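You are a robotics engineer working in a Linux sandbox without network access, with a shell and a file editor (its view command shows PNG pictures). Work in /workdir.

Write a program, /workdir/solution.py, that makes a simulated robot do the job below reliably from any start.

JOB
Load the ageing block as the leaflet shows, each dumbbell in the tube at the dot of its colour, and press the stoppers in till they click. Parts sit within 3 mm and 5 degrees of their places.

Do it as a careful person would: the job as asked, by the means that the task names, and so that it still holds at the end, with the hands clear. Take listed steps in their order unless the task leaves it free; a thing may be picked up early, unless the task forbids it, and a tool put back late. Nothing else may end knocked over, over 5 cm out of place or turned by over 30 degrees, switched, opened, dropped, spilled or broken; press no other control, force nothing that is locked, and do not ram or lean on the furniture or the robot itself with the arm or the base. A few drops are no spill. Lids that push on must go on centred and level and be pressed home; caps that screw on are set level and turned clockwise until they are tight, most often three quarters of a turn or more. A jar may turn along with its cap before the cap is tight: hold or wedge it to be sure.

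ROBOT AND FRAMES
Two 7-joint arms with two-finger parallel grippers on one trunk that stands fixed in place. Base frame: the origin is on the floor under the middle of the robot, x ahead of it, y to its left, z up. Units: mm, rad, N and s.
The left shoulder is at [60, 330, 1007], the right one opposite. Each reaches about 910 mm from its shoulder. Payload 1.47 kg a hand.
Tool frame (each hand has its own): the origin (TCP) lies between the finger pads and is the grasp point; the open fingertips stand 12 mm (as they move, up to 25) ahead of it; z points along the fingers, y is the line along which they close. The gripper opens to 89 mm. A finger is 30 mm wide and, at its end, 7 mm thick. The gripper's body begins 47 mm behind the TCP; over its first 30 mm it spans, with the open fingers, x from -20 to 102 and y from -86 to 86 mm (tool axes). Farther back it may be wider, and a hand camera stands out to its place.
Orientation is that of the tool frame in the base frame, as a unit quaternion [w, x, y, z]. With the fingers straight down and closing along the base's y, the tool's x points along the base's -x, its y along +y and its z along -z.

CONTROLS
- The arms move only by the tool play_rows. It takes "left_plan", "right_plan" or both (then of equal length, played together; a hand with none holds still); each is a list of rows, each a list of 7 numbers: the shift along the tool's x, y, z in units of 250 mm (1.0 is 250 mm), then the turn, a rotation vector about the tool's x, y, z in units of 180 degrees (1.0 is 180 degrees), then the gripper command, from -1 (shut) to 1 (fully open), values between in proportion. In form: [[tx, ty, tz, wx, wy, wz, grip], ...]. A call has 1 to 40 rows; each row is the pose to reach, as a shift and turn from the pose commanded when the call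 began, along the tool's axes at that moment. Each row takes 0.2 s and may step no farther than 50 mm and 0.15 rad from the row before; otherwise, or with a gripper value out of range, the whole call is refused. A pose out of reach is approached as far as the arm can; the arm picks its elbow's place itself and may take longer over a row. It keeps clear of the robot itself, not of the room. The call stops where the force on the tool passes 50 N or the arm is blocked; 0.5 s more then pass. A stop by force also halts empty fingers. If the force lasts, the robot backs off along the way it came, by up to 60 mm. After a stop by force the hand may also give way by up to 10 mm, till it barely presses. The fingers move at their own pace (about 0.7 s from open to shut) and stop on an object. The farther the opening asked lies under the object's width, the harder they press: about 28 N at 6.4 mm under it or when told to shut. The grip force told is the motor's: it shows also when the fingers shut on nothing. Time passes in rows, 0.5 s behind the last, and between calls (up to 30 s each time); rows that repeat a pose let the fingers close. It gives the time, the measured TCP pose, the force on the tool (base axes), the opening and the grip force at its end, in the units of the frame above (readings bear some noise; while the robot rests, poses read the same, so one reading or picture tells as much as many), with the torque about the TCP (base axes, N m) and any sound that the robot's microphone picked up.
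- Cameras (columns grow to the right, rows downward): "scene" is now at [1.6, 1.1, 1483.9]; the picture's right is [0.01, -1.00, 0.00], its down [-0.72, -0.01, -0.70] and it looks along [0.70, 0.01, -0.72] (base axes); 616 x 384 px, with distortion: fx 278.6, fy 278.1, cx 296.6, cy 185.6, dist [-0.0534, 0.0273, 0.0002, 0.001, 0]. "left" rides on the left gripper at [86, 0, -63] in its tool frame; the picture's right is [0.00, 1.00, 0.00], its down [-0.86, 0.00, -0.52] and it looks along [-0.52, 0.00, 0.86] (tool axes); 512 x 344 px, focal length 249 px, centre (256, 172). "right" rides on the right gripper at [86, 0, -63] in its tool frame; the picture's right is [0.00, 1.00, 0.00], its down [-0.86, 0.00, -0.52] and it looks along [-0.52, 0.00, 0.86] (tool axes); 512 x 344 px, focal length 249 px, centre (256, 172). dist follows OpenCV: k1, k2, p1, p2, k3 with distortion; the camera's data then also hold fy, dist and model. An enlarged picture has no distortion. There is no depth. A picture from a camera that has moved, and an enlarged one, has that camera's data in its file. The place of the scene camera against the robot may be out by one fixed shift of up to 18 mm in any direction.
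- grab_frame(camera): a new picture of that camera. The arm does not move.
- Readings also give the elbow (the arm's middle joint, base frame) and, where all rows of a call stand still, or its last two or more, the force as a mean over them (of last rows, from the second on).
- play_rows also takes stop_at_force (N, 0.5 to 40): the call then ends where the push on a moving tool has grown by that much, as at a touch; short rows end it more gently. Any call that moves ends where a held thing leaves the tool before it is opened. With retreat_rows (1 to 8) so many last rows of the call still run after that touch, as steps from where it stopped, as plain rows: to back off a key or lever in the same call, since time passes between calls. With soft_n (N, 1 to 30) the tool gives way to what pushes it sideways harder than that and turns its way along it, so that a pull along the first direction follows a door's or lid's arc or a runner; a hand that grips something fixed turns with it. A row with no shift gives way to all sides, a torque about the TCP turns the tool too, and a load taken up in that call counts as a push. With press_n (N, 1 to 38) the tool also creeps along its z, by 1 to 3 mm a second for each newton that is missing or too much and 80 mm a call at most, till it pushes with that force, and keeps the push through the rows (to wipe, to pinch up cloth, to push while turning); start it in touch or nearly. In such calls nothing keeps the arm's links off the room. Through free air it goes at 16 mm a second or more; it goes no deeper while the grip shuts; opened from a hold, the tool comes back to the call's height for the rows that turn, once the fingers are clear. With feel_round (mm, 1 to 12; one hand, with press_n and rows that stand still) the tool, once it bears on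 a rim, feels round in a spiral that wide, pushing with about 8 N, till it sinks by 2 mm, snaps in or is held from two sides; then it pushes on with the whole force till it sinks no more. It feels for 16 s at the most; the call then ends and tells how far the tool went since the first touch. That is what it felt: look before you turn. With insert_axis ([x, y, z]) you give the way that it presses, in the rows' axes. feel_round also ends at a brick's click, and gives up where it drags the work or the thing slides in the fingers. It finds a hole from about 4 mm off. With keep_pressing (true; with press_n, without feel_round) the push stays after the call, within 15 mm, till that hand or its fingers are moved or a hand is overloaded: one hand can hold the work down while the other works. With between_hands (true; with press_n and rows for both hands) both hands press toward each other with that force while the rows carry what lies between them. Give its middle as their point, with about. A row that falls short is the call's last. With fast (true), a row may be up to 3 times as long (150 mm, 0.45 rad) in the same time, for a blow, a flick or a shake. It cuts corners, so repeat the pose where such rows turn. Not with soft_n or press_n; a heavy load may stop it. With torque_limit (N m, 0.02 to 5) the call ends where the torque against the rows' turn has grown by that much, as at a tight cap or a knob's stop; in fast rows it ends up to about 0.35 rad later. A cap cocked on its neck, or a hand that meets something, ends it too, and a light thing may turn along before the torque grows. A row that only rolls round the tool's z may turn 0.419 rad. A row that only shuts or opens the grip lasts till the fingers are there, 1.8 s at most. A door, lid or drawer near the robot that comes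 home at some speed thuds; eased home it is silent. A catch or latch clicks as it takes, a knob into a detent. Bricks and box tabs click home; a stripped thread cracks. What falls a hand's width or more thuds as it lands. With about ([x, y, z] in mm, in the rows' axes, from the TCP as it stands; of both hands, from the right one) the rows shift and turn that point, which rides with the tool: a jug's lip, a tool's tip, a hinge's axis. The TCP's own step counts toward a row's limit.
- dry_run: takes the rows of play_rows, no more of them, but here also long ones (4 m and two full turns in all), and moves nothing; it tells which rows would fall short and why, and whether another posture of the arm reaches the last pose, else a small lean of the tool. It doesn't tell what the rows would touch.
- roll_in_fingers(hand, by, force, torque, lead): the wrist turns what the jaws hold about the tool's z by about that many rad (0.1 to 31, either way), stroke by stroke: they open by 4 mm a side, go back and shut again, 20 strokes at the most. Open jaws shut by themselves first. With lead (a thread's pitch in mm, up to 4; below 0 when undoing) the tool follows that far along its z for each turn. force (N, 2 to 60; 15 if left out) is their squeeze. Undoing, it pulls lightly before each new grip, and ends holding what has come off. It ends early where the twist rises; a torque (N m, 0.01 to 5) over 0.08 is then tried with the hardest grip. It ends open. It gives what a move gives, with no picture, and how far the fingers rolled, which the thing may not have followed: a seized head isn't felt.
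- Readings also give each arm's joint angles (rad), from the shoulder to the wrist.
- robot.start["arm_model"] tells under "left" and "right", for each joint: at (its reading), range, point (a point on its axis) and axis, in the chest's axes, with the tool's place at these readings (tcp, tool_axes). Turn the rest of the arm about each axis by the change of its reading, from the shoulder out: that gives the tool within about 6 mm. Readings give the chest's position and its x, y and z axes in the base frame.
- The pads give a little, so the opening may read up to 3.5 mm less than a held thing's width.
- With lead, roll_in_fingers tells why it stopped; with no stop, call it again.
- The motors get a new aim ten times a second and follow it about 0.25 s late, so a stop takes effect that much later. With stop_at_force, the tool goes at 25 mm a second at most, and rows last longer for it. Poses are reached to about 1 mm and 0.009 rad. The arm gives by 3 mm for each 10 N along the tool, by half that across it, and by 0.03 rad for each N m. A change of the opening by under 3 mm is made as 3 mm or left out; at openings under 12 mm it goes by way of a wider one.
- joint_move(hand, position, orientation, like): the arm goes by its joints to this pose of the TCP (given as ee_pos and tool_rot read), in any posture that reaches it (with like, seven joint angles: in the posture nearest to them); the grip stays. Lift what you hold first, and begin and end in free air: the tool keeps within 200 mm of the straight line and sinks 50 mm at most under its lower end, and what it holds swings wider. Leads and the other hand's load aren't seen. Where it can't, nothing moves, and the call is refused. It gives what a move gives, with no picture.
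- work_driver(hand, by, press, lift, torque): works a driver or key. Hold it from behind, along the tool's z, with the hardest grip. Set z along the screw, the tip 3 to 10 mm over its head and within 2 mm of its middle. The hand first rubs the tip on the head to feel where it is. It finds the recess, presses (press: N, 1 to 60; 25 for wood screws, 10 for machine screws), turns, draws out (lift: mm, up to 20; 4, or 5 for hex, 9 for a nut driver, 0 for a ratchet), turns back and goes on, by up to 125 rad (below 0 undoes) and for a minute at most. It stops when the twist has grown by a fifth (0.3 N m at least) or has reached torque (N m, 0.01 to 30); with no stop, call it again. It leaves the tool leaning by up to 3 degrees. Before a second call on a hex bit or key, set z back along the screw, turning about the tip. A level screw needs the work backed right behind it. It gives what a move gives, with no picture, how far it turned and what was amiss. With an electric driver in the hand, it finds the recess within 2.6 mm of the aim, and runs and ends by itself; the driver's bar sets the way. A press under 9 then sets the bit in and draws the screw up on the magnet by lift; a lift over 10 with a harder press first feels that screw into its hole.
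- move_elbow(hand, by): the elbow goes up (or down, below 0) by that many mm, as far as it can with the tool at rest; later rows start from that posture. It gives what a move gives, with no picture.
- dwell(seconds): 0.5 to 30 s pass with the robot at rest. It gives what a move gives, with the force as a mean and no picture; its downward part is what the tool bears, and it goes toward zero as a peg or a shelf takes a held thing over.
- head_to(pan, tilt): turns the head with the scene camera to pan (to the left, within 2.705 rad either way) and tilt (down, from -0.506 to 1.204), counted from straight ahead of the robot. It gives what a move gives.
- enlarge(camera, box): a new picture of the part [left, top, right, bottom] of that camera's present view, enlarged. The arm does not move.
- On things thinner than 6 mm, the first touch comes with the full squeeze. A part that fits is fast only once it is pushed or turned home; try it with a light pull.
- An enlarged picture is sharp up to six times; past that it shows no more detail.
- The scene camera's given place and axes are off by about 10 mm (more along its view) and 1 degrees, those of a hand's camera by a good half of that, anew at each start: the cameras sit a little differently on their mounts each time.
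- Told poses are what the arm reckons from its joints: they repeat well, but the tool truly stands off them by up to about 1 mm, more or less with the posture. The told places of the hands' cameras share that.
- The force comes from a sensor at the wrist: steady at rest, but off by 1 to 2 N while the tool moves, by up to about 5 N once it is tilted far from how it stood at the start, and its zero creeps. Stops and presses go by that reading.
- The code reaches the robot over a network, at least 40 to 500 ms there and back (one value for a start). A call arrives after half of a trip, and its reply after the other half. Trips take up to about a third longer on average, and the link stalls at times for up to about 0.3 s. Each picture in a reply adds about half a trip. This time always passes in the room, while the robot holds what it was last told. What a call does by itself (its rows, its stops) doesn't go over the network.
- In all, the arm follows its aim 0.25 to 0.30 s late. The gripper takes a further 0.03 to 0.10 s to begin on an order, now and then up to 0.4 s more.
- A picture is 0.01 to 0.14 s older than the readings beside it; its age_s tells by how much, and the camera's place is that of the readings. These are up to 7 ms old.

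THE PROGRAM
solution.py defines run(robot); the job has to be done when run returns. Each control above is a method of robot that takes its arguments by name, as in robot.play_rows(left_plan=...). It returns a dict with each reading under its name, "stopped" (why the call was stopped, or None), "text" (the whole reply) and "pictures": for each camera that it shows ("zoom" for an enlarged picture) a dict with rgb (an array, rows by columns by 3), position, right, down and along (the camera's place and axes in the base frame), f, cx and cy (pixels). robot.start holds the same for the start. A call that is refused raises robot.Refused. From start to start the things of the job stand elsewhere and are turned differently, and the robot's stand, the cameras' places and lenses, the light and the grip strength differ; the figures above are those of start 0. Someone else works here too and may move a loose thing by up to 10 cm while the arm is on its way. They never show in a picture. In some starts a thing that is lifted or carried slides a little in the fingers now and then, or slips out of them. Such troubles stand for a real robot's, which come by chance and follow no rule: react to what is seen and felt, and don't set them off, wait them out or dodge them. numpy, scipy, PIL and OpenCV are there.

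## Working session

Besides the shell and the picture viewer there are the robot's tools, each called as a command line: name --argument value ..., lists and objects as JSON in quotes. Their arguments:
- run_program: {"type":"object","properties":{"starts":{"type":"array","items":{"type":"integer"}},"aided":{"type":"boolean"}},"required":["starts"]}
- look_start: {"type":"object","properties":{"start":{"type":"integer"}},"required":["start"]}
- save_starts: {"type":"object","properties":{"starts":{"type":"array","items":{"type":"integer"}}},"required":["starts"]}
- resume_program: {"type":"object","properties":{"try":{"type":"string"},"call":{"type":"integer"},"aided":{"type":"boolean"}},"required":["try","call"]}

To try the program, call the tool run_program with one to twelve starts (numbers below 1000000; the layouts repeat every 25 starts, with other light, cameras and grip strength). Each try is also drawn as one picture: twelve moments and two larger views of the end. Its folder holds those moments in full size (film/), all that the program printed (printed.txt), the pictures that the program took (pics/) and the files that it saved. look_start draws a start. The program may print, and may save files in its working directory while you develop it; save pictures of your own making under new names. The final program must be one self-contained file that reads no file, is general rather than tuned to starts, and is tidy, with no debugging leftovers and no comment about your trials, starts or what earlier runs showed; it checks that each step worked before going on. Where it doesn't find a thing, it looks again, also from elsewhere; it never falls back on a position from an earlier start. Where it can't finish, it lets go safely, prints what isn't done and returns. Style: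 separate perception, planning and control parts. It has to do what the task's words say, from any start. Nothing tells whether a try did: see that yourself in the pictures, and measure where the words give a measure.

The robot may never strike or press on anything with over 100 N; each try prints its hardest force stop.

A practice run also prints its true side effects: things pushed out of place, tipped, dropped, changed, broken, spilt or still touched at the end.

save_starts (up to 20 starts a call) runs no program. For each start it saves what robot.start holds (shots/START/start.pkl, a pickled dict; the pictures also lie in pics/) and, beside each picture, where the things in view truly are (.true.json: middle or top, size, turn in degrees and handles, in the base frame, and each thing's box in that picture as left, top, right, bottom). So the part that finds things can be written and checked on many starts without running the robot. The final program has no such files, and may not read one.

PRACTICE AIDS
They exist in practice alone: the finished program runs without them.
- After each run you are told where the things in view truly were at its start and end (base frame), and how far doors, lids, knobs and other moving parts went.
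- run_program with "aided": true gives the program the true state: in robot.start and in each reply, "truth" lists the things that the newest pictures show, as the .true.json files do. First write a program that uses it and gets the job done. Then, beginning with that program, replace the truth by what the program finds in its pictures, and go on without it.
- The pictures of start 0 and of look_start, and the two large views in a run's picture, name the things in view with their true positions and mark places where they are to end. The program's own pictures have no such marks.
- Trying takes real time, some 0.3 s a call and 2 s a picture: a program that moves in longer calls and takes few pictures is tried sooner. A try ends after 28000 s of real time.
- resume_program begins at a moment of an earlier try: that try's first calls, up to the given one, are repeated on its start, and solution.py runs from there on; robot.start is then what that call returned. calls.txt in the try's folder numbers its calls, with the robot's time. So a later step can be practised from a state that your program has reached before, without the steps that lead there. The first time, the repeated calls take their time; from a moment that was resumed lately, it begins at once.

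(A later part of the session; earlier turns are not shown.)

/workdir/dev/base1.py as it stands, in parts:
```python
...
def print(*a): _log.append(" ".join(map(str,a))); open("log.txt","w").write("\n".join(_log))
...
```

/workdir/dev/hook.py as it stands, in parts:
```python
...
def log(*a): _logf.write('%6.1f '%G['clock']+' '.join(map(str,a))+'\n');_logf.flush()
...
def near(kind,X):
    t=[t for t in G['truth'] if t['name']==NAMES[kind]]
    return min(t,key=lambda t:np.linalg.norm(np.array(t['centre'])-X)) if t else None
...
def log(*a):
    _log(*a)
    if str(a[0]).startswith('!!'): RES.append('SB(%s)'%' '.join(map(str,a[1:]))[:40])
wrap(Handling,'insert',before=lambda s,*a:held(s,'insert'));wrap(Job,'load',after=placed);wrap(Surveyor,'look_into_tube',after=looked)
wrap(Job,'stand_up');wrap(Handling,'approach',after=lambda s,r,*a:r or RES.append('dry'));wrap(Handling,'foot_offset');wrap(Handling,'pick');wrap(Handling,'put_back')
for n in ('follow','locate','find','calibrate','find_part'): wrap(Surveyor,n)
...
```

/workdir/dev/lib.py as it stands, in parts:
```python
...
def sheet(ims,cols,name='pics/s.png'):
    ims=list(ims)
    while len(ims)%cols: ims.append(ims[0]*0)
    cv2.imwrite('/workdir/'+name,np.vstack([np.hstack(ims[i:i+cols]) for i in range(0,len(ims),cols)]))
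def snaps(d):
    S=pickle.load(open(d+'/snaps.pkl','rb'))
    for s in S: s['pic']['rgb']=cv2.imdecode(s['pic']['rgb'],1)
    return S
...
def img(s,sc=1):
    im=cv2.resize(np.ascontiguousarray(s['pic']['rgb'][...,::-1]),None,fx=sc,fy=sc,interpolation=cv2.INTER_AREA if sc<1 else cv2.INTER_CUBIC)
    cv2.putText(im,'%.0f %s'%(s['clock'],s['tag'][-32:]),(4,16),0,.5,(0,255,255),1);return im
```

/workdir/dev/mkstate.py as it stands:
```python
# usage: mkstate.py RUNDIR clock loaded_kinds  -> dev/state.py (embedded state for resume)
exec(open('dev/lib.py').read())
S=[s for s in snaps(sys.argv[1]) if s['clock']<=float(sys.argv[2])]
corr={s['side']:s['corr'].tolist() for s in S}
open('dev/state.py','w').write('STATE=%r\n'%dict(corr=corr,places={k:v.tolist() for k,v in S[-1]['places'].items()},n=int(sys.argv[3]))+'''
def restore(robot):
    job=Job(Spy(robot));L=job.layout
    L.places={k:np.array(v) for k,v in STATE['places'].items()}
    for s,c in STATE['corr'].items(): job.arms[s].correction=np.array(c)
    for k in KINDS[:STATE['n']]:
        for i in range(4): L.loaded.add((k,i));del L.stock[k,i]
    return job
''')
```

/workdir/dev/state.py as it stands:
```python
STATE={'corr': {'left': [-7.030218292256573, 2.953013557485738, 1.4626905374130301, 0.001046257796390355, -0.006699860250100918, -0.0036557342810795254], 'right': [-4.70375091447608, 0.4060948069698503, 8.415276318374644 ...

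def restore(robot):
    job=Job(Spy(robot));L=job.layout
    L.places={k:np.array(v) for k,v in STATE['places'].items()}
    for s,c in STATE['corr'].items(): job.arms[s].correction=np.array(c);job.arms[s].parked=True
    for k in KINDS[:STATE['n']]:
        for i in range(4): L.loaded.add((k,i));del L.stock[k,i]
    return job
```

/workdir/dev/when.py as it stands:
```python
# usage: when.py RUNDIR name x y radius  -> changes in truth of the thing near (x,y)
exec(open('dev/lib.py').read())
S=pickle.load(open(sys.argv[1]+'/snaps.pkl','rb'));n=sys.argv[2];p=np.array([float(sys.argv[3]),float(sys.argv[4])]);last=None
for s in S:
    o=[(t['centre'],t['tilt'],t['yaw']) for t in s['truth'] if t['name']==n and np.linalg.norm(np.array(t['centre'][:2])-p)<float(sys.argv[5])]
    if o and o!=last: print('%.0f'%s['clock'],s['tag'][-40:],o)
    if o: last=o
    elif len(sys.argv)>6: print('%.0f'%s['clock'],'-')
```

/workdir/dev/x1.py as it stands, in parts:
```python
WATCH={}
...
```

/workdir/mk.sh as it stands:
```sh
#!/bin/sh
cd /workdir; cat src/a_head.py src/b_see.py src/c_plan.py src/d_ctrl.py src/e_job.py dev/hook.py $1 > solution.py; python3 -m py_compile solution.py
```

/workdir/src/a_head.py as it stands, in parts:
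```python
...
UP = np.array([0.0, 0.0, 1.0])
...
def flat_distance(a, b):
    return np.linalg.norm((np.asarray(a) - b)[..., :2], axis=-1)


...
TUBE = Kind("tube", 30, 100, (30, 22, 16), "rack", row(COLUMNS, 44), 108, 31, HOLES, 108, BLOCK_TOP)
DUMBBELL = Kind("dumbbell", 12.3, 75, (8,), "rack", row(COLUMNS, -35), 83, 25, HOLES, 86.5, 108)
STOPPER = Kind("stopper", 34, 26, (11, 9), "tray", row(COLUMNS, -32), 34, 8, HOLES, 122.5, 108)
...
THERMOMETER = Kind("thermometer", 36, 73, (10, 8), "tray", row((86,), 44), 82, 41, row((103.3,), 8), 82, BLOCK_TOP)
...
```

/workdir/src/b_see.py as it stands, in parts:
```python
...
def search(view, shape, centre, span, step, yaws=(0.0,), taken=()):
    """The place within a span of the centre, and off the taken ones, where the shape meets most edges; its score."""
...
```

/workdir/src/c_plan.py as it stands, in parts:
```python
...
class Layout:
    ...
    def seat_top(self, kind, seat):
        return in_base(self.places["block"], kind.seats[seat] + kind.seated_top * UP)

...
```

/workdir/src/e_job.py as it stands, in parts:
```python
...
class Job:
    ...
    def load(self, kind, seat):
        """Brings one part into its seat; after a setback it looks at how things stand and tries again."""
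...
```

```bash
cd /workdir && ls runs/031_start50 | head -20; grep -v "track\|locate" runs/031_start50/log.txt | tail -70 | cut -c1-200
```

```text
calls.txt
film
film.png
log.txt
pics
printed.txt
snaps.pkl
solution.py
 940.8 stopper 0 left t31 h-35>-20 c0 w34 z1002
 957.1 !! SETBACK stopper 1 it isn't where it was
 961.9   see block [655.53 166.04 830.55   5.97] 1.02 0.87 [0.14 0.13]
 977.4   see tray [ 631.71 -137.58  830.55    4.92] 0.86 0.78 [-0.07  0.61]
 995.6   mouth [-0.16  0.18  0.  ]
 995.6   slant None
 995.6 stopper 3 left t40 h-40>-20 c0 w34 z1002
1039.5   insert [0. 0. 0.] 3 0.5 [-1.9 -0.5  2.7]
1063.4   press True [-0.13 -0.34 19.72]
1073.1   placed stopper 1 None
1077.9   dumbbell [ 0.19 -0.13 -0.06] [-1.07  0.01  0.  ] 40.0 1.24 [-1.07 -0.29  0.  ]
1077.9   looked 0 (array([-1.07,  0.01,  0.  ]), array([0., 0., 0.])) TRUE (array([ 0.01, -0.46, -0.55]), 0, 0)
1083.2   mouth [ 0.06 -0.22  0.  ]
1083.2   slant None
1083.2 stopper 0 right t40 h10>20 c0 w34 z1002
1116.8   held insert [ 1.64  0.76 -0.65] 0 w 33.7
1127.0   insert [0. 0. 0.] 3 0.3 [-0.5  0.5  0.3]
1154.1   press True [-0.26  0.14 21.84]
1166.7   placed stopper 0 (array([ 2.4 , -0.26, -1.05]), 0, -55)
1180.4   mouth [0.07 0.23 0.  ]
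1180.4   slant None
1180.4 vent pipe 0 left t31 h-30>-20 c0 w7 z1047
1213.4   held insert [-0.32  0.17 -0.92] 0 w 6.8
1230.3   insert [0. 0. 0.] 3 0.5 [-1.   0.6  0.6]
1234.6   placed vent pipe 3 (array([ 0.41, -0.75, -1.55]), 0, -47)
1238.8   mouth [0.22 0.01 0.  ]
1238.8   slant None
1238.8 vent pipe 1 left t31 h-30>-20 c0 w7 z1084
1273.9   held insert [ 0.68 -0.03 -1.22] 0 w 6.8
1290.6   insert [0. 0. 0.] 3 -0.4 [-1.1  0.7  0.8]
1295.1   placed vent pipe 2 (array([ 1.21,  0.14, -1.55]), 0, -50)
1299.2   mouth [-0.34  0.16  0.  ]
1299.2   slant None
1299.2 vent pipe 2 left t40 h-35>-20 c0 w7 z1084
1335.0   held insert [ 0.62 -0.38 -0.26] 0 w 6.8
1351.7   insert [0. 0. 0.] 3 -0.1 [-1.8  0.6  0.4]
1356.0   placed vent pipe 1 (array([ 1.27, -0.45, -1.55]), 0, -46)
1360.1   mouth [0.74 0.1  0.  ]
1360.1   slant None
1360.1 vent pipe 3 right t31 h75>55 c1 w7 z1084
1394.1   held insert [ 1.25 -0.13 -1.82] 1 w 6.8
1411.1   insert [0. 0. 0.] 3 0.9 [-0.4  0.2  1.3]
1416.2   placed vent pipe 0 (array([ 1.54,  0.64, -1.55]), 0, 88)
1416.2   mouth None
1422.2   slant [ 0.94 -2.4   0.  ]
1422.2 thermometer 0 right t80 h25>80 c14 w36 z1085
1459.3   see block [704.81 323.27 830.55   4.62] 0.42 0.37 [0.12 0.14]
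1474.1   held insert [-0.24 -0.99 -4.04] 4 w 35.4
1481.0   insert [0. 0. 0.] 3 34.6 [-1.2  0.1  0.7]
1483.0   insert [0. 0. 0.] 5 34.6 [-0.4  0.5  0.8]
1498.9   insert [2. 0. 0.] 3 2.5 [-1.1  1.4  0.1]
1500.3   insert [2. 0. 0.] 5 2.4 [-3.2  2.2  3.5]
1505.6 !! SETBACK thermometer 0 the block isn't where it was
1516.1   see block [655.37 165.78 830.55   5.97] 0.94 0.83 [0.13 0.13]
1536.7   see tray [ 631.21 -137.12  830.55    4.92] 0.87 0.74 [-0.05  0.59]
1541.9   mouth None
1546.8   slant [2.72 1.08 0.  ]
1546.8 thermometer 0 right t74 h25>80 c24 w36 z1030
1580.0   held insert [ 1.23 -0.67 -2.13] 3 w 35.7
1594.5   insert [0. 0. 0.] 3 15.8 [-0.3  0.1 -0.2]
1597.8   insert [0. 0. 0.] 5 8.1 [-0.5 -0.6  0.6]
1606.0   insert [2. 0. 0.] 3 38.6 [-1.3  1.3 -0.2]
1614.6   insert [2. 0. 0.] 5 9.9 [-3.6 -0.1 -0.2]
1626.9   insert [1.   1.73 0.  ] 3 22.3 [ 1.1  0.4 -0.7]
1629.9   insert [1.   1.73 0.  ] 5 17.8 [ 0.5 -0.3  0.8]
1638.2   insert [-1.    1.73  0.  ] 3 37.6 [ 0.5  0.3 -0.5]
1646.5   insert [-1.    1.73  0.  ] 5 11.5 [ 2.2 -1.3 -0.2]
1654.7   insert [-2.  0.  0.] 3 36.7 [ 2.3  0.7 -0.8]
1666.3   insert [-2.  0.  0.] 5 3.3 [ 4.4 -2.5  3.2]
1671.2   placed thermometer 0 (array([ 1.85,  0.35, -1.05]), 3, -5)
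```

```bash
cd /workdir && ls runs/031_start50/*.png runs/031_start50/film | head -30; cat runs/031_start50/printed.txt | cut -c1-1500; du -sh runs; df -h /workdir | tail -1
```

```text
runs/031_start50/film.png

runs/031_start50/film:
00_0s.png
01_49s.png
02_96s.png
03_159s.png
04_261s.png
05_425s.png
06_593s.png
07_777s.png
08_957s.png
09_1179s.png
10_1454s.png
11_1690s.png
The block is loaded.
L7 slid(vent-4/1) U0 U2 U0 U0 U0 U0 U0 SB(stopper 1 it isn't where it was) U0 slid(ther-4/4) SB(thermometer 0 the block isn't where it w) END[(0, 2), (0, 2), (0, 2), (7, 7)] t=1690
2.3G	runs
/dev/vda        252G  3.7G   78G   5% /
```

View /workdir/runs/031_start50/film.png

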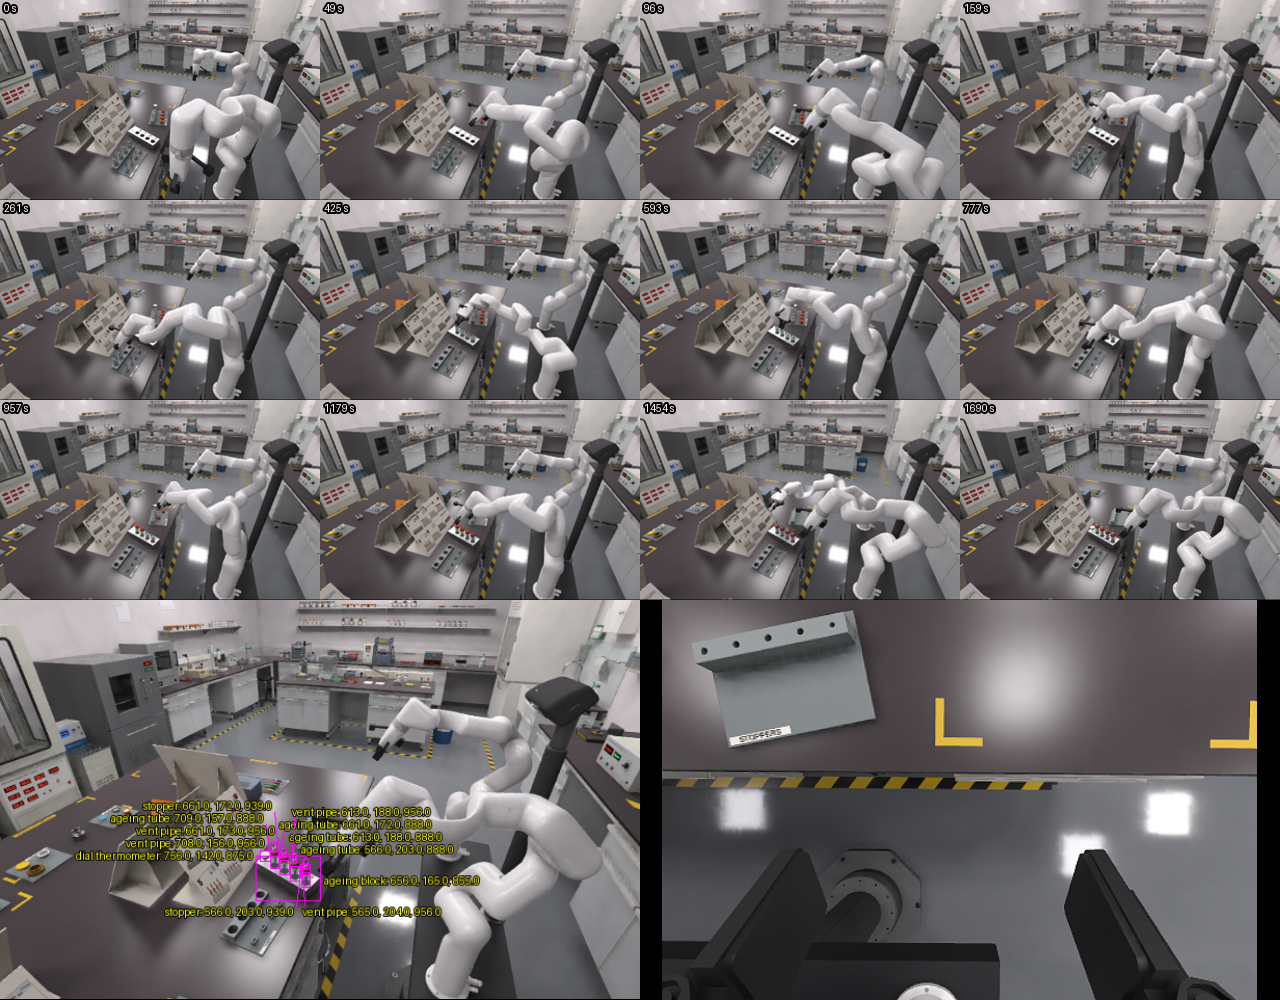

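```bash
cd /workdir && grep -n "" runs/031_start50/calls.txt | tail -150 | cut -c1-170 | head -130
```

```text
935:935 1424.9 s play_rows
936:936 1427.0 s play_rows
937:937 1428.3 s joint_move
938:938 1428.5 s dry_run
939:939 1431.0 s play_rows
940:940 1431.1 s grab_frame
941:941 1433.1 s play_rows
942:942 1434.7 s play_rows
943:943 1434.8 s dry_run
944:944 1435.0 s enlarge
945:945 1436.0 s play_rows
946:946 1436.9 s play_rows
947:947 1437.8 s play_rows
948:948 1438.6 s play_rows
949:949 1440.5 s play_rows
950:950 1441.4 s play_rows
951:951 1442.3 s play_rows
952:952 1443.2 s play_rows
953:953 1444.1 s play_rows
954:954 1445.7 s play_rows
955:955 1448.6 s play_rows
956:956 1450.7 s play_rows
957:957 1453.8 s play_rows
958:958 1459.3 s play_rows
959:959 1459.4 s grab_frame
960:960 1462.5 s play_rows
961:961 1465.7 s play_rows
962:962 1466.6 s play_rows
963:963 1466.7 s grab_frame
964:964 1468.2 s play_rows
965:965 1474.1 s play_rows
966:966 1475.0 s play_rows
967:967 1475.9 s play_rows
968:968 1476.8 s play_rows
969:969 1477.7 s play_rows
970:970 1481.0 s play_rows
971:971 1483.0 s play_rows
972:972 1483.9 s play_rows
973:973 1484.8 s play_rows
974:974 1485.7 s play_rows
975:975 1486.6 s play_rows
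976:976 1495.3 s play_rows
977:977 1498.9 s play_rows
978:978 1500.3 s play_rows
979:979 1501.8 s play_rows
980:980 1503.3 s play_rows
981:981 1505.6 s play_rows
982:982 1509.4 s play_rows
983:983 1511.5 s play_rows
984:984 1512.5 s joint_move
985:985 1514.8 s play_rows
986:986 1516.1 s play_rows
987:987 1516.2 s grab_frame
988:988 1518.7 s play_rows
989:989 1520.1 s play_rows
990:990 1522.2 s play_rows
991:991 1522.3 s grab_frame
992:992 1522.7 s enlarge
993:993 1524.5 s play_rows
994:994 1527.1 s play_rows
995:995 1530.0 s play_rows
996:996 1531.4 s joint_move
997:997 1534.7 s play_rows
998:998 1536.7 s play_rows
999:999 1536.9 s grab_frame
1000:1000 1539.8 s play_rows
1001:1001 1540.6 s play_rows
1002:1002 1541.9 s play_rows
1003:1003 1542.0 s enlarge
1004:1004 1543.1 s play_rows
1005:1005 1544.2 s play_rows
1006:1006 1545.5 s play_rows
1007:1007 1546.8 s play_rows
1008:1008 1546.9 s grab_frame
1009:1009 1547.6 s enlarge
1010:1010 1549.5 s play_rows
1011:1011 1551.5 s play_rows
1012:1012 1552.5 s joint_move
1013:1013 1552.6 s dry_run
1014:1014 1555.1 s play_rows
1015:1015 1555.2 s grab_frame
1016:1016 1556.9 s play_rows
1017:1017 1558.2 s play_rows
1018:1018 1558.3 s dry_run
1019:1019 1558.5 s enlarge
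1020:1020 1559.4 s play_rows
1021:1021 1560.3 s play_rows
1022:1022 1561.2 s play_rows
1023:1023 1562.1 s play_rows
1024:1024 1563.9 s play_rows
1025:1025 1564.8 s play_rows
1026:1026 1565.7 s play_rows
1027:1027 1566.6 s play_rows
1028:1028 1567.5 s play_rows
1029:1029 1569.2 s play_rows
1030:1030 1572.0 s play_rows
1031:1031 1573.5 s play_rows
1032:1032 1576.5 s play_rows
1033:1033 1580.0 s play_rows
1034:1034 1580.2 s grab_frame
1035:1035 1581.3 s play_rows
1036:1036 1582.1 s play_rows
1037:1037 1583.0 s play_rows
1038:1038 1583.9 s play_rows
1039:1039 1592.5 s play_rows
1040:1040 1594.5 s play_rows
1041:1041 1597.8 s play_rows
1042:1042 1599.0 s play_rows
1043:1043 1599.9 s play_rows
1044:1044 1600.8 s play_rows
1045:1045 1601.6 s play_rows
1046:1046 1606.0 s play_rows
1047:1047 1614.6 s play_rows
1048:1048 1615.8 s play_rows
1049:1049 1616.7 s play_rows
1050:1050 1617.6 s play_rows
1051:1051 1618.5 s play_rows
1052:1052 1626.9 s play_rows
1053:1053 1629.9 s play_rows
1054:1054 1630.9 s play_rows
1055:1055 1631.8 s play_rows
1056:1056 1632.7 s play_rows
1057:1057 1633.6 s play_rows
1058:1058 1638.2 s play_rows
1059:1059 1646.5 s play_rows
1060:1060 1647.7 s play_rows
1061:1061 1648.6 s play_rows
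1062:1062 1649.5 s play_rows
1063:1063 1650.4 s play_rows
1064:1064 1654.7 s play_rows
```

```bash
cd /workdir && sed -n 925,937p runs/031_start50/calls.txt && python3 dev/mkstate.py runs/031_start50 1417 4 && cat > dev/x7.py <<'E'
def tell(tag):
    if 'seat' not in WATCH: return
    L=G['job'].layout;s=WATCH['seat'];o=[]
    for k,i in ((DUMBBELL,s),(TUBE,s),(STOPPER,s),(THERMOMETER,0)):
        c=L.seat_top(k,i)-k.length/2*UP;t=near(k,c)
        o.append((np.round(t['centre']).astype(int).tolist(),t['tilt']) if t and flat_distance(t['centre'],c)<15 else None)
    log('     ',tag,*o)
def run(robot):
    job=restore(robot)
    try:
        job.load(THERMOMETER,0)
    except Exception as e: log(traceback.format_exc());print('EXC',repr(e)[:80])
    pickle.dump(G['snaps'],open('snaps.pkl','wb'));print(*RES,'t=%.0f'%G['clock'])
E
./mk.sh "dev/state.py dev/x1.py dev/x7.py"; python3 dev/when.py runs/031_start50 "small dumbbell" 709 157 15 | tail -5
```

```text
925 1411.1 s play_rows
926 1412.6 s play_rows
927 1414.2 s play_rows
928 1414.4 s enlarge
929 1416.2 s play_rows
930 1419.6 s play_rows
931 1420.9 s play_rows
932 1422.2 s play_rows
933 1422.3 s grab_frame
934 1423.0 s enlarge
935 1424.9 s play_rows
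936 1427.0 s play_rows
937 1428.3 s joint_move
403 /load:dumb/follow [([708.0, 157.0, 982.0], 0, -18.0)]
441 /load:dumb/look_into_tube/follow [([710.0, 161.0, 879.0], 7, -18.0)]
509 /load:dumb/stand_up/put_back/follow [([709.0, 156.0, 879.0], 0, -18.0)]
1669 /load:ther/locate [([708.0, 153.0, 880.0], 8, -11.0)]
1686 closing [([710.0, 152.0, 880.0], 7, -13.0)]
```

resume_program --try "031_start50" --call 929 --aided true

```text
start 50: the program ran to its end; ended at 1606 s after 120 calls; force stops 0; side effects: none; picture: runs/032_start50/film.png
truly, at the start (base frame, mm): ageing block middle [656.0, 165.0, 855.0], turned -18.0 degrees; ageing tube middle [717.0, 454.0, 888.0], turned -95.0 degrees; small dumbbell middle [629.0, 354.0, 875.0], turned -95.0 degrees; ageing tube middle [713.0, 401.0, 888.0], turned -95.0 degrees; small dumbbell middle [639.0, 461.0, 875.0], turned -95.0 degrees; ageing tube middle [708.0, 347.0, 888.0], turned -95.0 degrees; small dumbbell middle [625.0, 300.0, 875.0], turned -95.0 degrees; vent pipe middle [676.0, -127.0, 873.0], turned -78.0 degrees; ageing tube middle [703.0, 293.0, 888.0], turned -95.0 degrees; small dumbbell middle [634.0, 407.0, 875.0], turned -95.0 degrees; vent pipe middle [685.0, -170.0, 873.0], turned -78.0 degrees; dial thermometer middle [695.0, -214.0, 875.0], turned -78.0 degrees; stopper middle [585.0, -66.0, 851.0], turned -78.0 degrees; stopper middle [596.0, -119.0, 851.0], turned -78.0 degrees; stopper middle [608.0, -172.0, 851.0], turned -78.0 degrees; stopper middle [619.0, -225.0, 851.0], turned -78.0 degrees
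truly, at the end (base frame, mm): ageing block middle [656.0, 165.0, 855.0], turned -18.0 degrees; ageing tube middle [566.0, 203.0, 888.0], turned -111.0 degrees; small dumbbell middle [564.0, 203.0, 879.0], turned -18.0 degrees; vent pipe middle [708.0, 157.0, 956.0], turned -65.0 degrees; ageing tube middle [613.0, 188.0, 888.0], turned -100.0 degrees; small dumbbell middle [612.0, 189.0, 879.0], turned -18.0 degrees; vent pipe middle [661.0, 173.0, 956.0], turned -68.0 degrees; ageing tube middle [661.0, 172.0, 888.0], turned -100.0 degrees; small dumbbell middle [660.0, 173.0, 879.0], turned -18.0 degrees; vent pipe middle [613.0, 188.0, 956.0], turned -64.0 degrees; ageing tube middle [709.0, 157.0, 888.0], turned -105.0 degrees; small dumbbell middle [709.0, 156.0, 879.0], turned -18.0 degrees; vent pipe middle [565.0, 204.0, 956.0], turned -110.0 degrees; dial thermometer middle [756.0, 142.0, 875.0], turned -21.0 degrees; stopper middle [566.0, 203.0, 939.0], turned -73.0 degrees; stopper middle [661.0, 172.0, 939.0], turned -64.0 degrees
slid(ther-2/4) SB(thermometer 0 the block isn't where it w) t=1606
```

```bash
cd /workdir && cut -c1-230 runs/032_start50/log.txt | grep -v "^ *[0-9.]*   *track" | tail -75
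```

```text
1484.8       t/insert [ 673.3 -222.   954.9] F[-1.1  0.5  1.1] w35.4 ([709, 156, 879], 0) ([709, 157, 888], 0) None None
1484.8   insert [0. 0. 0.] 5 33.4 [-1.1  0.5  1.1]
1485.7       t/insert [ 675.5 -222.1  962.8] F[-1.1  0.5 -0.3] w35.4 ([709, 156, 879], 0) ([709, 157, 888], 0) None None
1486.5       t/insert [ 674.5 -222.5  963.8] F[-1.1  0.2 -0.5] w35.4 ([709, 156, 879], 0) ([709, 157, 888], 0) None None
1487.4       t/insert [ 675.9 -222.9  963.7] F[-1.2  0.5 -0.4] w35.4 ([709, 156, 879], 0) ([709, 157, 888], 0) None None
1488.3       t/insert [ 675.5 -221.9  963.7] F[-0.9  0.6 -0.3] w35.4 ([709, 156, 879], 0) ([709, 157, 888], 0) None None
1497.0       t/insert [ 675.1 -222.   931.5] F[-0.9  1.  -0.4] w35.4 ([709, 156, 879], 0) ([709, 157, 888], 0) None None
1500.3       t/insert [ 675.1 -222.1  923. ] F[-1.4  0.4  1.9] w35.4 ([709, 156, 879], 0) ([709, 157, 888], 0) None None
1500.3   insert [2. 0. 0.] 3 1.5 [-1.4  0.4  1.9]
1501.4       /release [ 674.8 -222.6  921.5] F[-1.2   0.51  0.63] w39.4 ([709, 156, 879], 0) ([709, 157, 888], 0) None None
1503.0       /release [ 674.9 -223.1  946.6] F[-1.1  0.6  0. ] w39.4 ([709, 156, 879], 0) ([709, 157, 888], 0) None None
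1505.4       r/finish [ 675.1 -222.4 1093.7] F[-1.2  0.4 -0.1] w39.4 ([709, 156, 879], 0) ([709, 157, 888], 0) None None
1505.4 !! SETBACK thermometer 0 the block isn't where it was
1509.2       her/find [ 430.4 -378.6 1170.8] F[-0.3  0.6 -0.4] w88.7 ([709, 156, 879], 0) ([709, 157, 888], 0) None None
1511.3       her/find [ 619.8  450.1 1089.6] F[-1.2  0.5  1.3] w88.7 ([709, 156, 879], 0) ([709, 157, 888], 0) None None
1514.7       her/find [ 616.5  176.3 1061.3] F[-1.6  0.4  0.8] w88.7 ([709, 156, 879], 0) ([709, 157, 888], 0) None None
1515.9       her/find [ 616.8  176.5 1061.5] F[-1.7   0.59  0.86] w88.7 ([709, 156, 879], 0) ([709, 157, 888], 0) None None
1515.9   see block [655.82 165.96 830.55   5.97] 0.91 0.84 [0.12 0.12]
1518.0       oad:ther [ 673.3  164.2 1059.6] F[-1.7  0.4  1. ] w88.7 ([709, 156, 879], 0) ([709, 157, 888], 0) ([709, 157, 939], 0) None
1519.4       oad:ther [717.2 153.5 983.7] F[-1.6  0.8  1. ] w88.7 ([709, 156, 879], 0) ([709, 157, 888], 0) ([709, 157, 939], 0) None
1520.7       oad:ther [717.  153.6 984.1] F[-1.74  0.58  1.  ] w88.7 ([709, 156, 879], 0) ([709, 157, 888], 0) ([709, 157, 939], 0) None
1520.7   locate thermometer [ 1.32 -1.03  0.  ] 0.13 0.07
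1522.8       art/find [ 672.7  165.3 1059.7] F[-1.6  0.4  0.8] w88.7 ([709, 156, 879], 0) ([709, 157, 888], 0) ([709, 157, 939], 0) None
1525.7       art/find [ 427.6  379.  1169.6] F[-1.3  0.4  1.1] w88.7 ([709, 156, 879], 0) ([709, 157, 888], 0) ([709, 157, 939], 0) None
1528.6       art/find [ 619.7 -451.2 1091.1] F[-0.6  1.4 -0.2] w88.7 ([709, 156, 879], 0) ([709, 157, 888], 0) ([709, 157, 939], 0) None
1533.1       art/find [ 592.2 -150.8 1061.9] F[-0.6  0.8 -0.5] w88.7 ([709, 156, 879], 0) ([709, 157, 888], 0) ([709, 157, 939], 0) None
1534.4       art/find [ 592.3 -150.8 1061.9] F[-0.43  0.8  -0.47] w88.7 ([709, 156, 879], 0) ([709, 157, 888], 0) ([709, 157, 939], 0) None
1534.4   see tray [ 630.66 -136.97  830.55    4.92] 0.88 0.75 [-0.05  0.6 ]
1538.7       ind_part [ 643.2 -221.9 1059.2] F[-0.2  0.8 -0.5] w88.7 ([709, 156, 879], 0) ([709, 157, 888], 0) ([709, 157, 939], 0) None
1539.7       ind_part [ 651.4 -220.8 1044.4] F[ 0.   0.7 -0.5] w88.7 ([709, 156, 879], 0) ([709, 157, 888], 0) ([709, 157, 939], 0) None
1541.0       ind_part [ 651.3 -220.8 1044.4] F[-0.15  0.8  -0.47] w88.7 ([709, 156, 879], 0) ([709, 157, 888], 0) ([709, 157, 939], 0) None
1541.0   locate thermometer [2.41 2.21 0.  ] 1.14 0.68
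1541.0   mouth None
1542.2       oad:ther [ 642.4 -221.7 1059.1] F[-0.3  0.5 -0.3] w88.7 ([709, 156, 879], 0) ([709, 157, 888], 0) ([709, 157, 939], 0) None
1543.3       oad:ther [ 606.2 -227.1 1060.7] F[-0.4  1.  -0.7] w88.7 ([709, 156, 879], 0) ([709, 157, 888], 0) ([709, 157, 939], 0) None
1545.4       oad:ther [ 651.1 -220.7  983.8] F[-0.4  0.9 -0.4] w88.7 ([709, 156, 879], 0) ([709, 157, 888], 0) ([709, 157, 939], 0) None
1546.7       oad:ther [ 651.1 -220.7  983.8] F[-0.33  0.92 -0.36] w88.7 ([709, 156, 879], 0) ([709, 157, 888], 0) ([709, 157, 939], 0) None
1546.7   locate thermometer [2.95 0.81 0.  ] 1.15 0.68
1546.7   slant [2.95 0.81 0.  ]
1546.7 thermometer 0 right t74 h25>80 c24 w36 z1030
1549.7       approach [ 605.  -228.2 1060.7] F[-0.3  1.1 -0.2] w88.7 None ([709, 157, 888], 0) ([709, 157, 939], 0) None
1551.8       approach [ 620.2 -449.6 1089.9] F[-0.5  1.2 -1. ] w88.7 None ([709, 157, 888], 0) ([709, 157, 939], 0) None
1555.2       approach [ 617.4 -247.6 1060.8] F[-1.   0.5 -0.2] w88.7 None ([709, 157, 888], 0) ([709, 157, 939], 0) None
1557.2       approach [ 678.2 -218.6 1040.5] F[-0.4  1.  -0.4] w47.3 ([709, 156, 879], 0) ([709, 157, 888], 0) ([709, 157, 939], 0) None
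1558.6       approach [ 676.7 -219.1  956. ] F[-0.8  0.9  0.1] w47.3 ([709, 156, 879], 0) ([709, 157, 888], 0) ([709, 157, 939], 0) None
1558.6   locate thermometer [-0.69  1.07  0.  ] 1.06 0.80
1559.9       her/pick [ 677.  -218.4  938.1] F[-0.7  1.2  0.2] w47.3 ([709, 156, 879], 0) ([709, 157, 888], 0) ([709, 157, 939], 0) None
1560.8       her/pick [ 676.3 -218.1  937.1] F[-0.9  0.7 -0.1] w47.3 ([709, 156, 879], 0) ([709, 157, 888], 0) ([709, 157, 939], 0) None
1561.7       her/pick [ 677.5 -217.5  938.4] F[-0.6  0.7 -0.2] w47.3 ([709, 156, 879], 0) ([709, 157, 888], 0) ([709, 157, 939], 0) None
1562.6       her/pick [ 676.7 -219.3  937.2] F[-0.6  0.9  0.2] w47.3 ([709, 156, 879], 0) ([709, 157, 888], 0) ([709, 157, 939], 0) None
1564.5       her/pick [ 676.9 -217.3  923.5] F[-0.9  0.9 -0.1] w47.3 ([709, 156, 879], 0) ([709, 157, 888], 0) ([709, 157, 939], 0) None
1565.3       her/pick [ 676.9 -218.4  923.6] F[-0.6  1.1  0.1] w47.3 ([709, 156, 879], 0) ([709, 157, 888], 0) ([709, 157, 939], 0) None
1566.2       her/pick [ 676.8 -218.2  923.9] F[-0.9  1.   0.1] w47.3 ([709, 156, 879], 0) ([709, 157, 888], 0) ([709, 157, 939], 0) None
1567.3       her/pick [ 676.9 -218.3  923.1] F[-0.8  0.5  0.1] w47.3 ([709, 156, 879], 0) ([709, 157, 888], 0) ([709, 157, 939], 0) None
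1568.2       her/pick [ 676.7 -218.   924.5] F[-1.   0.7 -0.2] w47.3 ([709, 156, 879], 0) ([709, 157, 888], 0) ([709, 157, 939], 0) None
1569.8       her/pick [ 676.7 -218.2  924.5] F[-0.93  0.48  0.09] w35.7 ([709, 156, 879], 0) ([709, 157, 888], 0) ([709, 157, 939], 0) None
1572.7       her/pick [ 677.  -217.8  965.2] F[-0.8  0.9 -0.4] w35.7 ([709, 156, 879], 0) ([709, 157, 888], 0) ([709, 157, 939], 0) None
1574.2       her/pick [ 676.5 -217.7 1041.5] F[-0.7  0.7 -0.6] w35.7 ([709, 156, 879], 0) ([709, 157, 888], 0) ([709, 157, 939], 0) None
1577.4       oad:ther [ 753.7  123.2 1041.4] F[ 0.1  0.3 -1. ] w35.7 ([709, 156, 879], 0) ([709, 157, 888], 0) ([709, 157, 939], 0) ([758, 141, 991], 3)
1580.8       oad:ther [752.6 123.3 974.8] F[-0.5 -0.1 -0.6] w35.7 ([709, 156, 879], 0) ([709, 157, 888], 0) ([709, 157, 939], 0) ([757, 141, 925], 3)
1580.8 seen by left
1580.8   held insert [ 1.04 -1.05 -2.23] 3 w 35.7
1582.8       t/insert [751.6 126.4 974.6] F[-0.3  0.  -0.5] w35.7 ([709, 156, 879], 0) ([709, 157, 888], 0) None ([756, 144, 925], 3)
1583.6       t/insert [752.1 126.1 975.5] F[-0.3  0.  -0.4] w35.7 ([709, 156, 879], 0) ([709, 157, 888], 0) None ([757, 144, 925], 3)
1584.5       t/insert [751.9 125.9 973.6] F[ 0.   0.1 -0.5] w35.7 ([709, 156, 879], 0) ([709, 157, 888], 0) None ([757, 144, 924], 3)
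1585.4       t/insert [752.1 126.1 975. ] F[-0.2  0.4 -0.4] w35.7 ([709, 156, 879], 0) ([709, 157, 888], 0) None ([757, 144, 925], 3)
1594.1       t/insert [751.7 125.3 943.2] F[-0.3 -0.2 -0.5] w35.7 ([709, 156, 879], 0) ([709, 157, 888], 0) None ([756, 143, 893], 3)
1597.5       t/insert [752.  125.5 934.6] F[-0.8 -0.2 -0.6] w35.7 ([709, 156, 879], 0) ([709, 157, 888], 0) None ([756, 143, 885], 3)
1597.5   insert [0. 0. 0.] 3 11.0 [-0.8 -0.2 -0.6]
1600.6       t/insert [751.5 124.6 928.1] F[-0.2 -0.3 -0.4] w35.7 ([709, 156, 879], 0) ([709, 157, 888], 0) None ([756, 142, 878], 3)
1600.6   insert [0. 0. 0.] 5 4.5 [-0.2 -0.3 -0.4]
1602.1       /release [752.3 126.1 929.1] F[-0.12  0.08 -0.23] w39.4 ([709, 156, 879], 0) ([709, 157, 888], 0) None ([756, 142, 875], 2)
1603.6       /release [752.2 126.  953.6] F[-0.1  0.1 -0.4] w39.4 ([709, 156, 879], 0) ([709, 157, 888], 0) None ([756, 142, 875], 2)
1603.6   locate thermometer [-1.85 -1.73  0.  ] 1.10 0.73
1605.5   placed thermometer 0 (array([ 1.85,  0.37, -1.05]), 2, -3)
```

```bash
cd /workdir && python3 - <<'E'
import re,glob,numpy as np
rows=[]
for f in sorted(glob.glob('runs/025*/log.txt')+glob.glob('runs/031*/log.txt')):
    for l in open(f):
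        m=re.search(r'^\s*([\d.]+)\s+track (\w+) \[(.*)\] ([-\d.]+)/([-\d.]+) ([\d.]+)',l)
        if m:
            d=np.array(m[3].split(),float);rows.append((f[5:16],float(m[1]),m[2],np.hypot(*d[:2]),float(m[4]),float(m[5]),float(m[6])))
for name in('block','rack','tray'):
    R=[r for r in rows if r[2]==name];print(name,len(R))
    for lo,hi in[(-1,.14),(.14,.2),(.2,.3),(.3,.4),(.4,.5),(.5,.7),(.7,2)]:
        q=[r for r in R if lo<=r[4]<hi]
        if q: print('  ',lo,hi,len(q),'shift med %.2f p90 %.2f max %.2f'%(np.median([r[3] for r in q]),np.percentile([r[3] for r in q],90),max(r[3] for r in q)),'else-score max %.2f'%max(r[5]-r[4] for r in q))
print([r for r in rows if r[5]-r[4]>0.03])
E
```

```text
block 556
   -1 0.14 4 shift med 1.80 p90 5.16 max 6.14 else-score max 0.12
   0.14 0.2 2 shift med 0.77 p90 0.78 max 0.78 else-score max 0.05
   0.2 0.3 13 shift med 0.78 p90 1.91 max 2.00 else-score max 0.00
   0.3 0.4 18 shift med 0.60 p90 1.26 max 1.33 else-score max 0.00
   0.4 0.5 19 shift med 0.39 p90 1.28 max 1.98 else-score max 0.00
   0.5 0.7 81 shift med 0.39 p90 1.25 max 2.27 else-score max 0.00
   0.7 2 419 shift med 0.32 p90 1.16 max 2.59 else-score max 0.00
rack 125
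   0.3 0.4 1 shift med 0.50 p90 0.50 max 0.50 else-score max 0.00
   0.4 0.5 4 shift med 0.60 p90 0.96 max 1.02 else-score max 0.00
   0.5 0.7 3 shift med 0.90 p90 1.22 max 1.30 else-score max 0.00
   0.7 2 117 shift med 0.72 p90 1.55 max 3.01 else-score max 0.00
tray 304
   0.14 0.2 2 shift med 0.71 p90 0.83 max 0.85 else-score max 0.02
   0.2 0.3 6 shift med 1.33 p90 3.02 max 4.01 else-score max 0.05
   0.3 0.4 20 shift med 1.20 p90 3.17 max 6.08 else-score max 0.00
   0.4 0.5 19 shift med 0.88 p90 1.82 max 2.67 else-score max 0.00
   0.5 0.7 43 shift med 0.72 p90 1.34 max 2.30 else-score max 0.00
   0.7 2 214 shift med 0.53 p90 1.68 max 7.54 else-score max 0.03
[('025_start51', 1503.2, 'tray', np.float64(4.011682938618155), 0.25, 0.3, 0.27), ('025_start61', 1688.9, 'tray', np.float64(7.538129741520771), 0.95, 0.98, 0.79), ('031_start50', 1459.3, 'block', np.float64(0.7532595834106594), 0.14, 0.19, 0.2), ('031_start61', 1546.3, 'block', np.float64(0.6168468205316454), 0.11, 0.17, 0.21), ('031_start61', 1671.0, 'block', np.float64(0.7602631123499285), 0.12, 0.2, 0.18), ('031_start61', 1805.2, 'block', np.float64(2.846928169097352), 0.06, 0.18, 0.1), ('031_start61', 1943.3, 'block', np.float64(6.144371408044927), 0.06, 0.16, 0.09)]
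```

```bash
cd /workdir && cat > dev/t9.py <<'E'
exec(open('dev/lib.py').read())
ims=[]
for d in sorted(glob.glob('runs/031*')):
    for s in snaps(d):
        if s['tag'].endswith('foot_offset'):
            im=img(s,0.6);cv2.putText(im,d[-2:]+' '+s['side']+' t%.0f'%np.degrees(np.arccos(-s['pose'][1][2,2]))+' dx%.1f'%s['corr'][0],(4,36),0,.5,(0,255,0),1);ims.append(im)
print(len(ims),ims[0].shape);sheet(ims,4)
E
python3 dev/t9.py; grep -h -A3 "  foot" runs/031*/log.txt | grep "foot\|held" | cut -c1-120
```

```text
16 (206, 307, 3)
 403.0   foot [0.18 1.36 0.  ] -47 1.23 0.96
 403.0   held insert [ 1.06  1.01 -2.24] 0 w 12.2
 571.6   foot [0.43 0.89 0.  ] 43 1.21 1.00
 571.6   held insert [ 0.8   0.1  -0.18] 1 w 12.2
 642.4   foot [-0.18  0.41  0.  ] 43 0.97 0.96
 642.4   held insert [ 0.6   0.3  -0.78] 1 w 12.2
 715.8   foot [-0.44  1.13  0.  ] 43 1.15 1.00
 715.8   held insert [ 0.3   0.3  -1.88] 0 w 12.2
 615.2   foot [ 1.31 -0.1   0.  ] -30 0.66 0.67
 615.2   held insert [-1.57 -1.43  0.16] 4 w 12.5
1174.8   foot [-1.09 -2.88  0.  ] 6 0.64 0.70
1174.8   held insert [ 0.36  0.22 -1.35] 0 w 12.5
1256.7   foot [-1.23 -0.34  0.  ] 49 1.21 1.00
1256.7   held insert [-0.1   0.3  -0.68] 0 w 12.5
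1427.9   foot [-0.08 -0.82  0.  ] 48 1.13 0.96
1427.9   held insert [-0.2  -0.2  -0.88] 1 w 12.5
 383.0   foot [-1.72 -1.02  0.  ] 18 1.11 0.78
 383.0   held insert [ 0.34 -0.72 -0.34] 0 w 12.2
 550.9   foot [-1.69 -1.11  0.  ] 37 0.85 0.74
 550.9   held insert [ 0.    0.4  -0.58] 1 w 12.2
 617.8   foot [-2.88 -1.    0.  ] 38 1.01 0.78
 617.8   held insert [ 0.3  -1.3   0.12] 1 w 12.2
 785.9   foot [-2.28 -1.04  0.  ] 37 1.03 0.70
 785.9   held insert [ 0.7  -0.   -0.58] 0 w 12.2
 563.2   foot [ 3.37 -1.12  0.  ] -5 0.64 0.59
 563.2   held insert [-2.    3.11  0.65] 1 w 12.4
 655.0   foot [0.63 0.78 0.  ] 36 1.12 1.00
 655.0   held insert [-0.5   0.2   0.72] 0 w 12.4
 742.8   foot [0.74 0.6  0.  ] 35 1.19 1.00
 742.8   held insert [-0.7   0.7  -0.38] 1 w 12.4
 960.3   foot [0.96 1.06 0.  ] 35 1.09 1.00
 960.3   held insert [-0.9   1.2   0.42] 0 w 12.4
```

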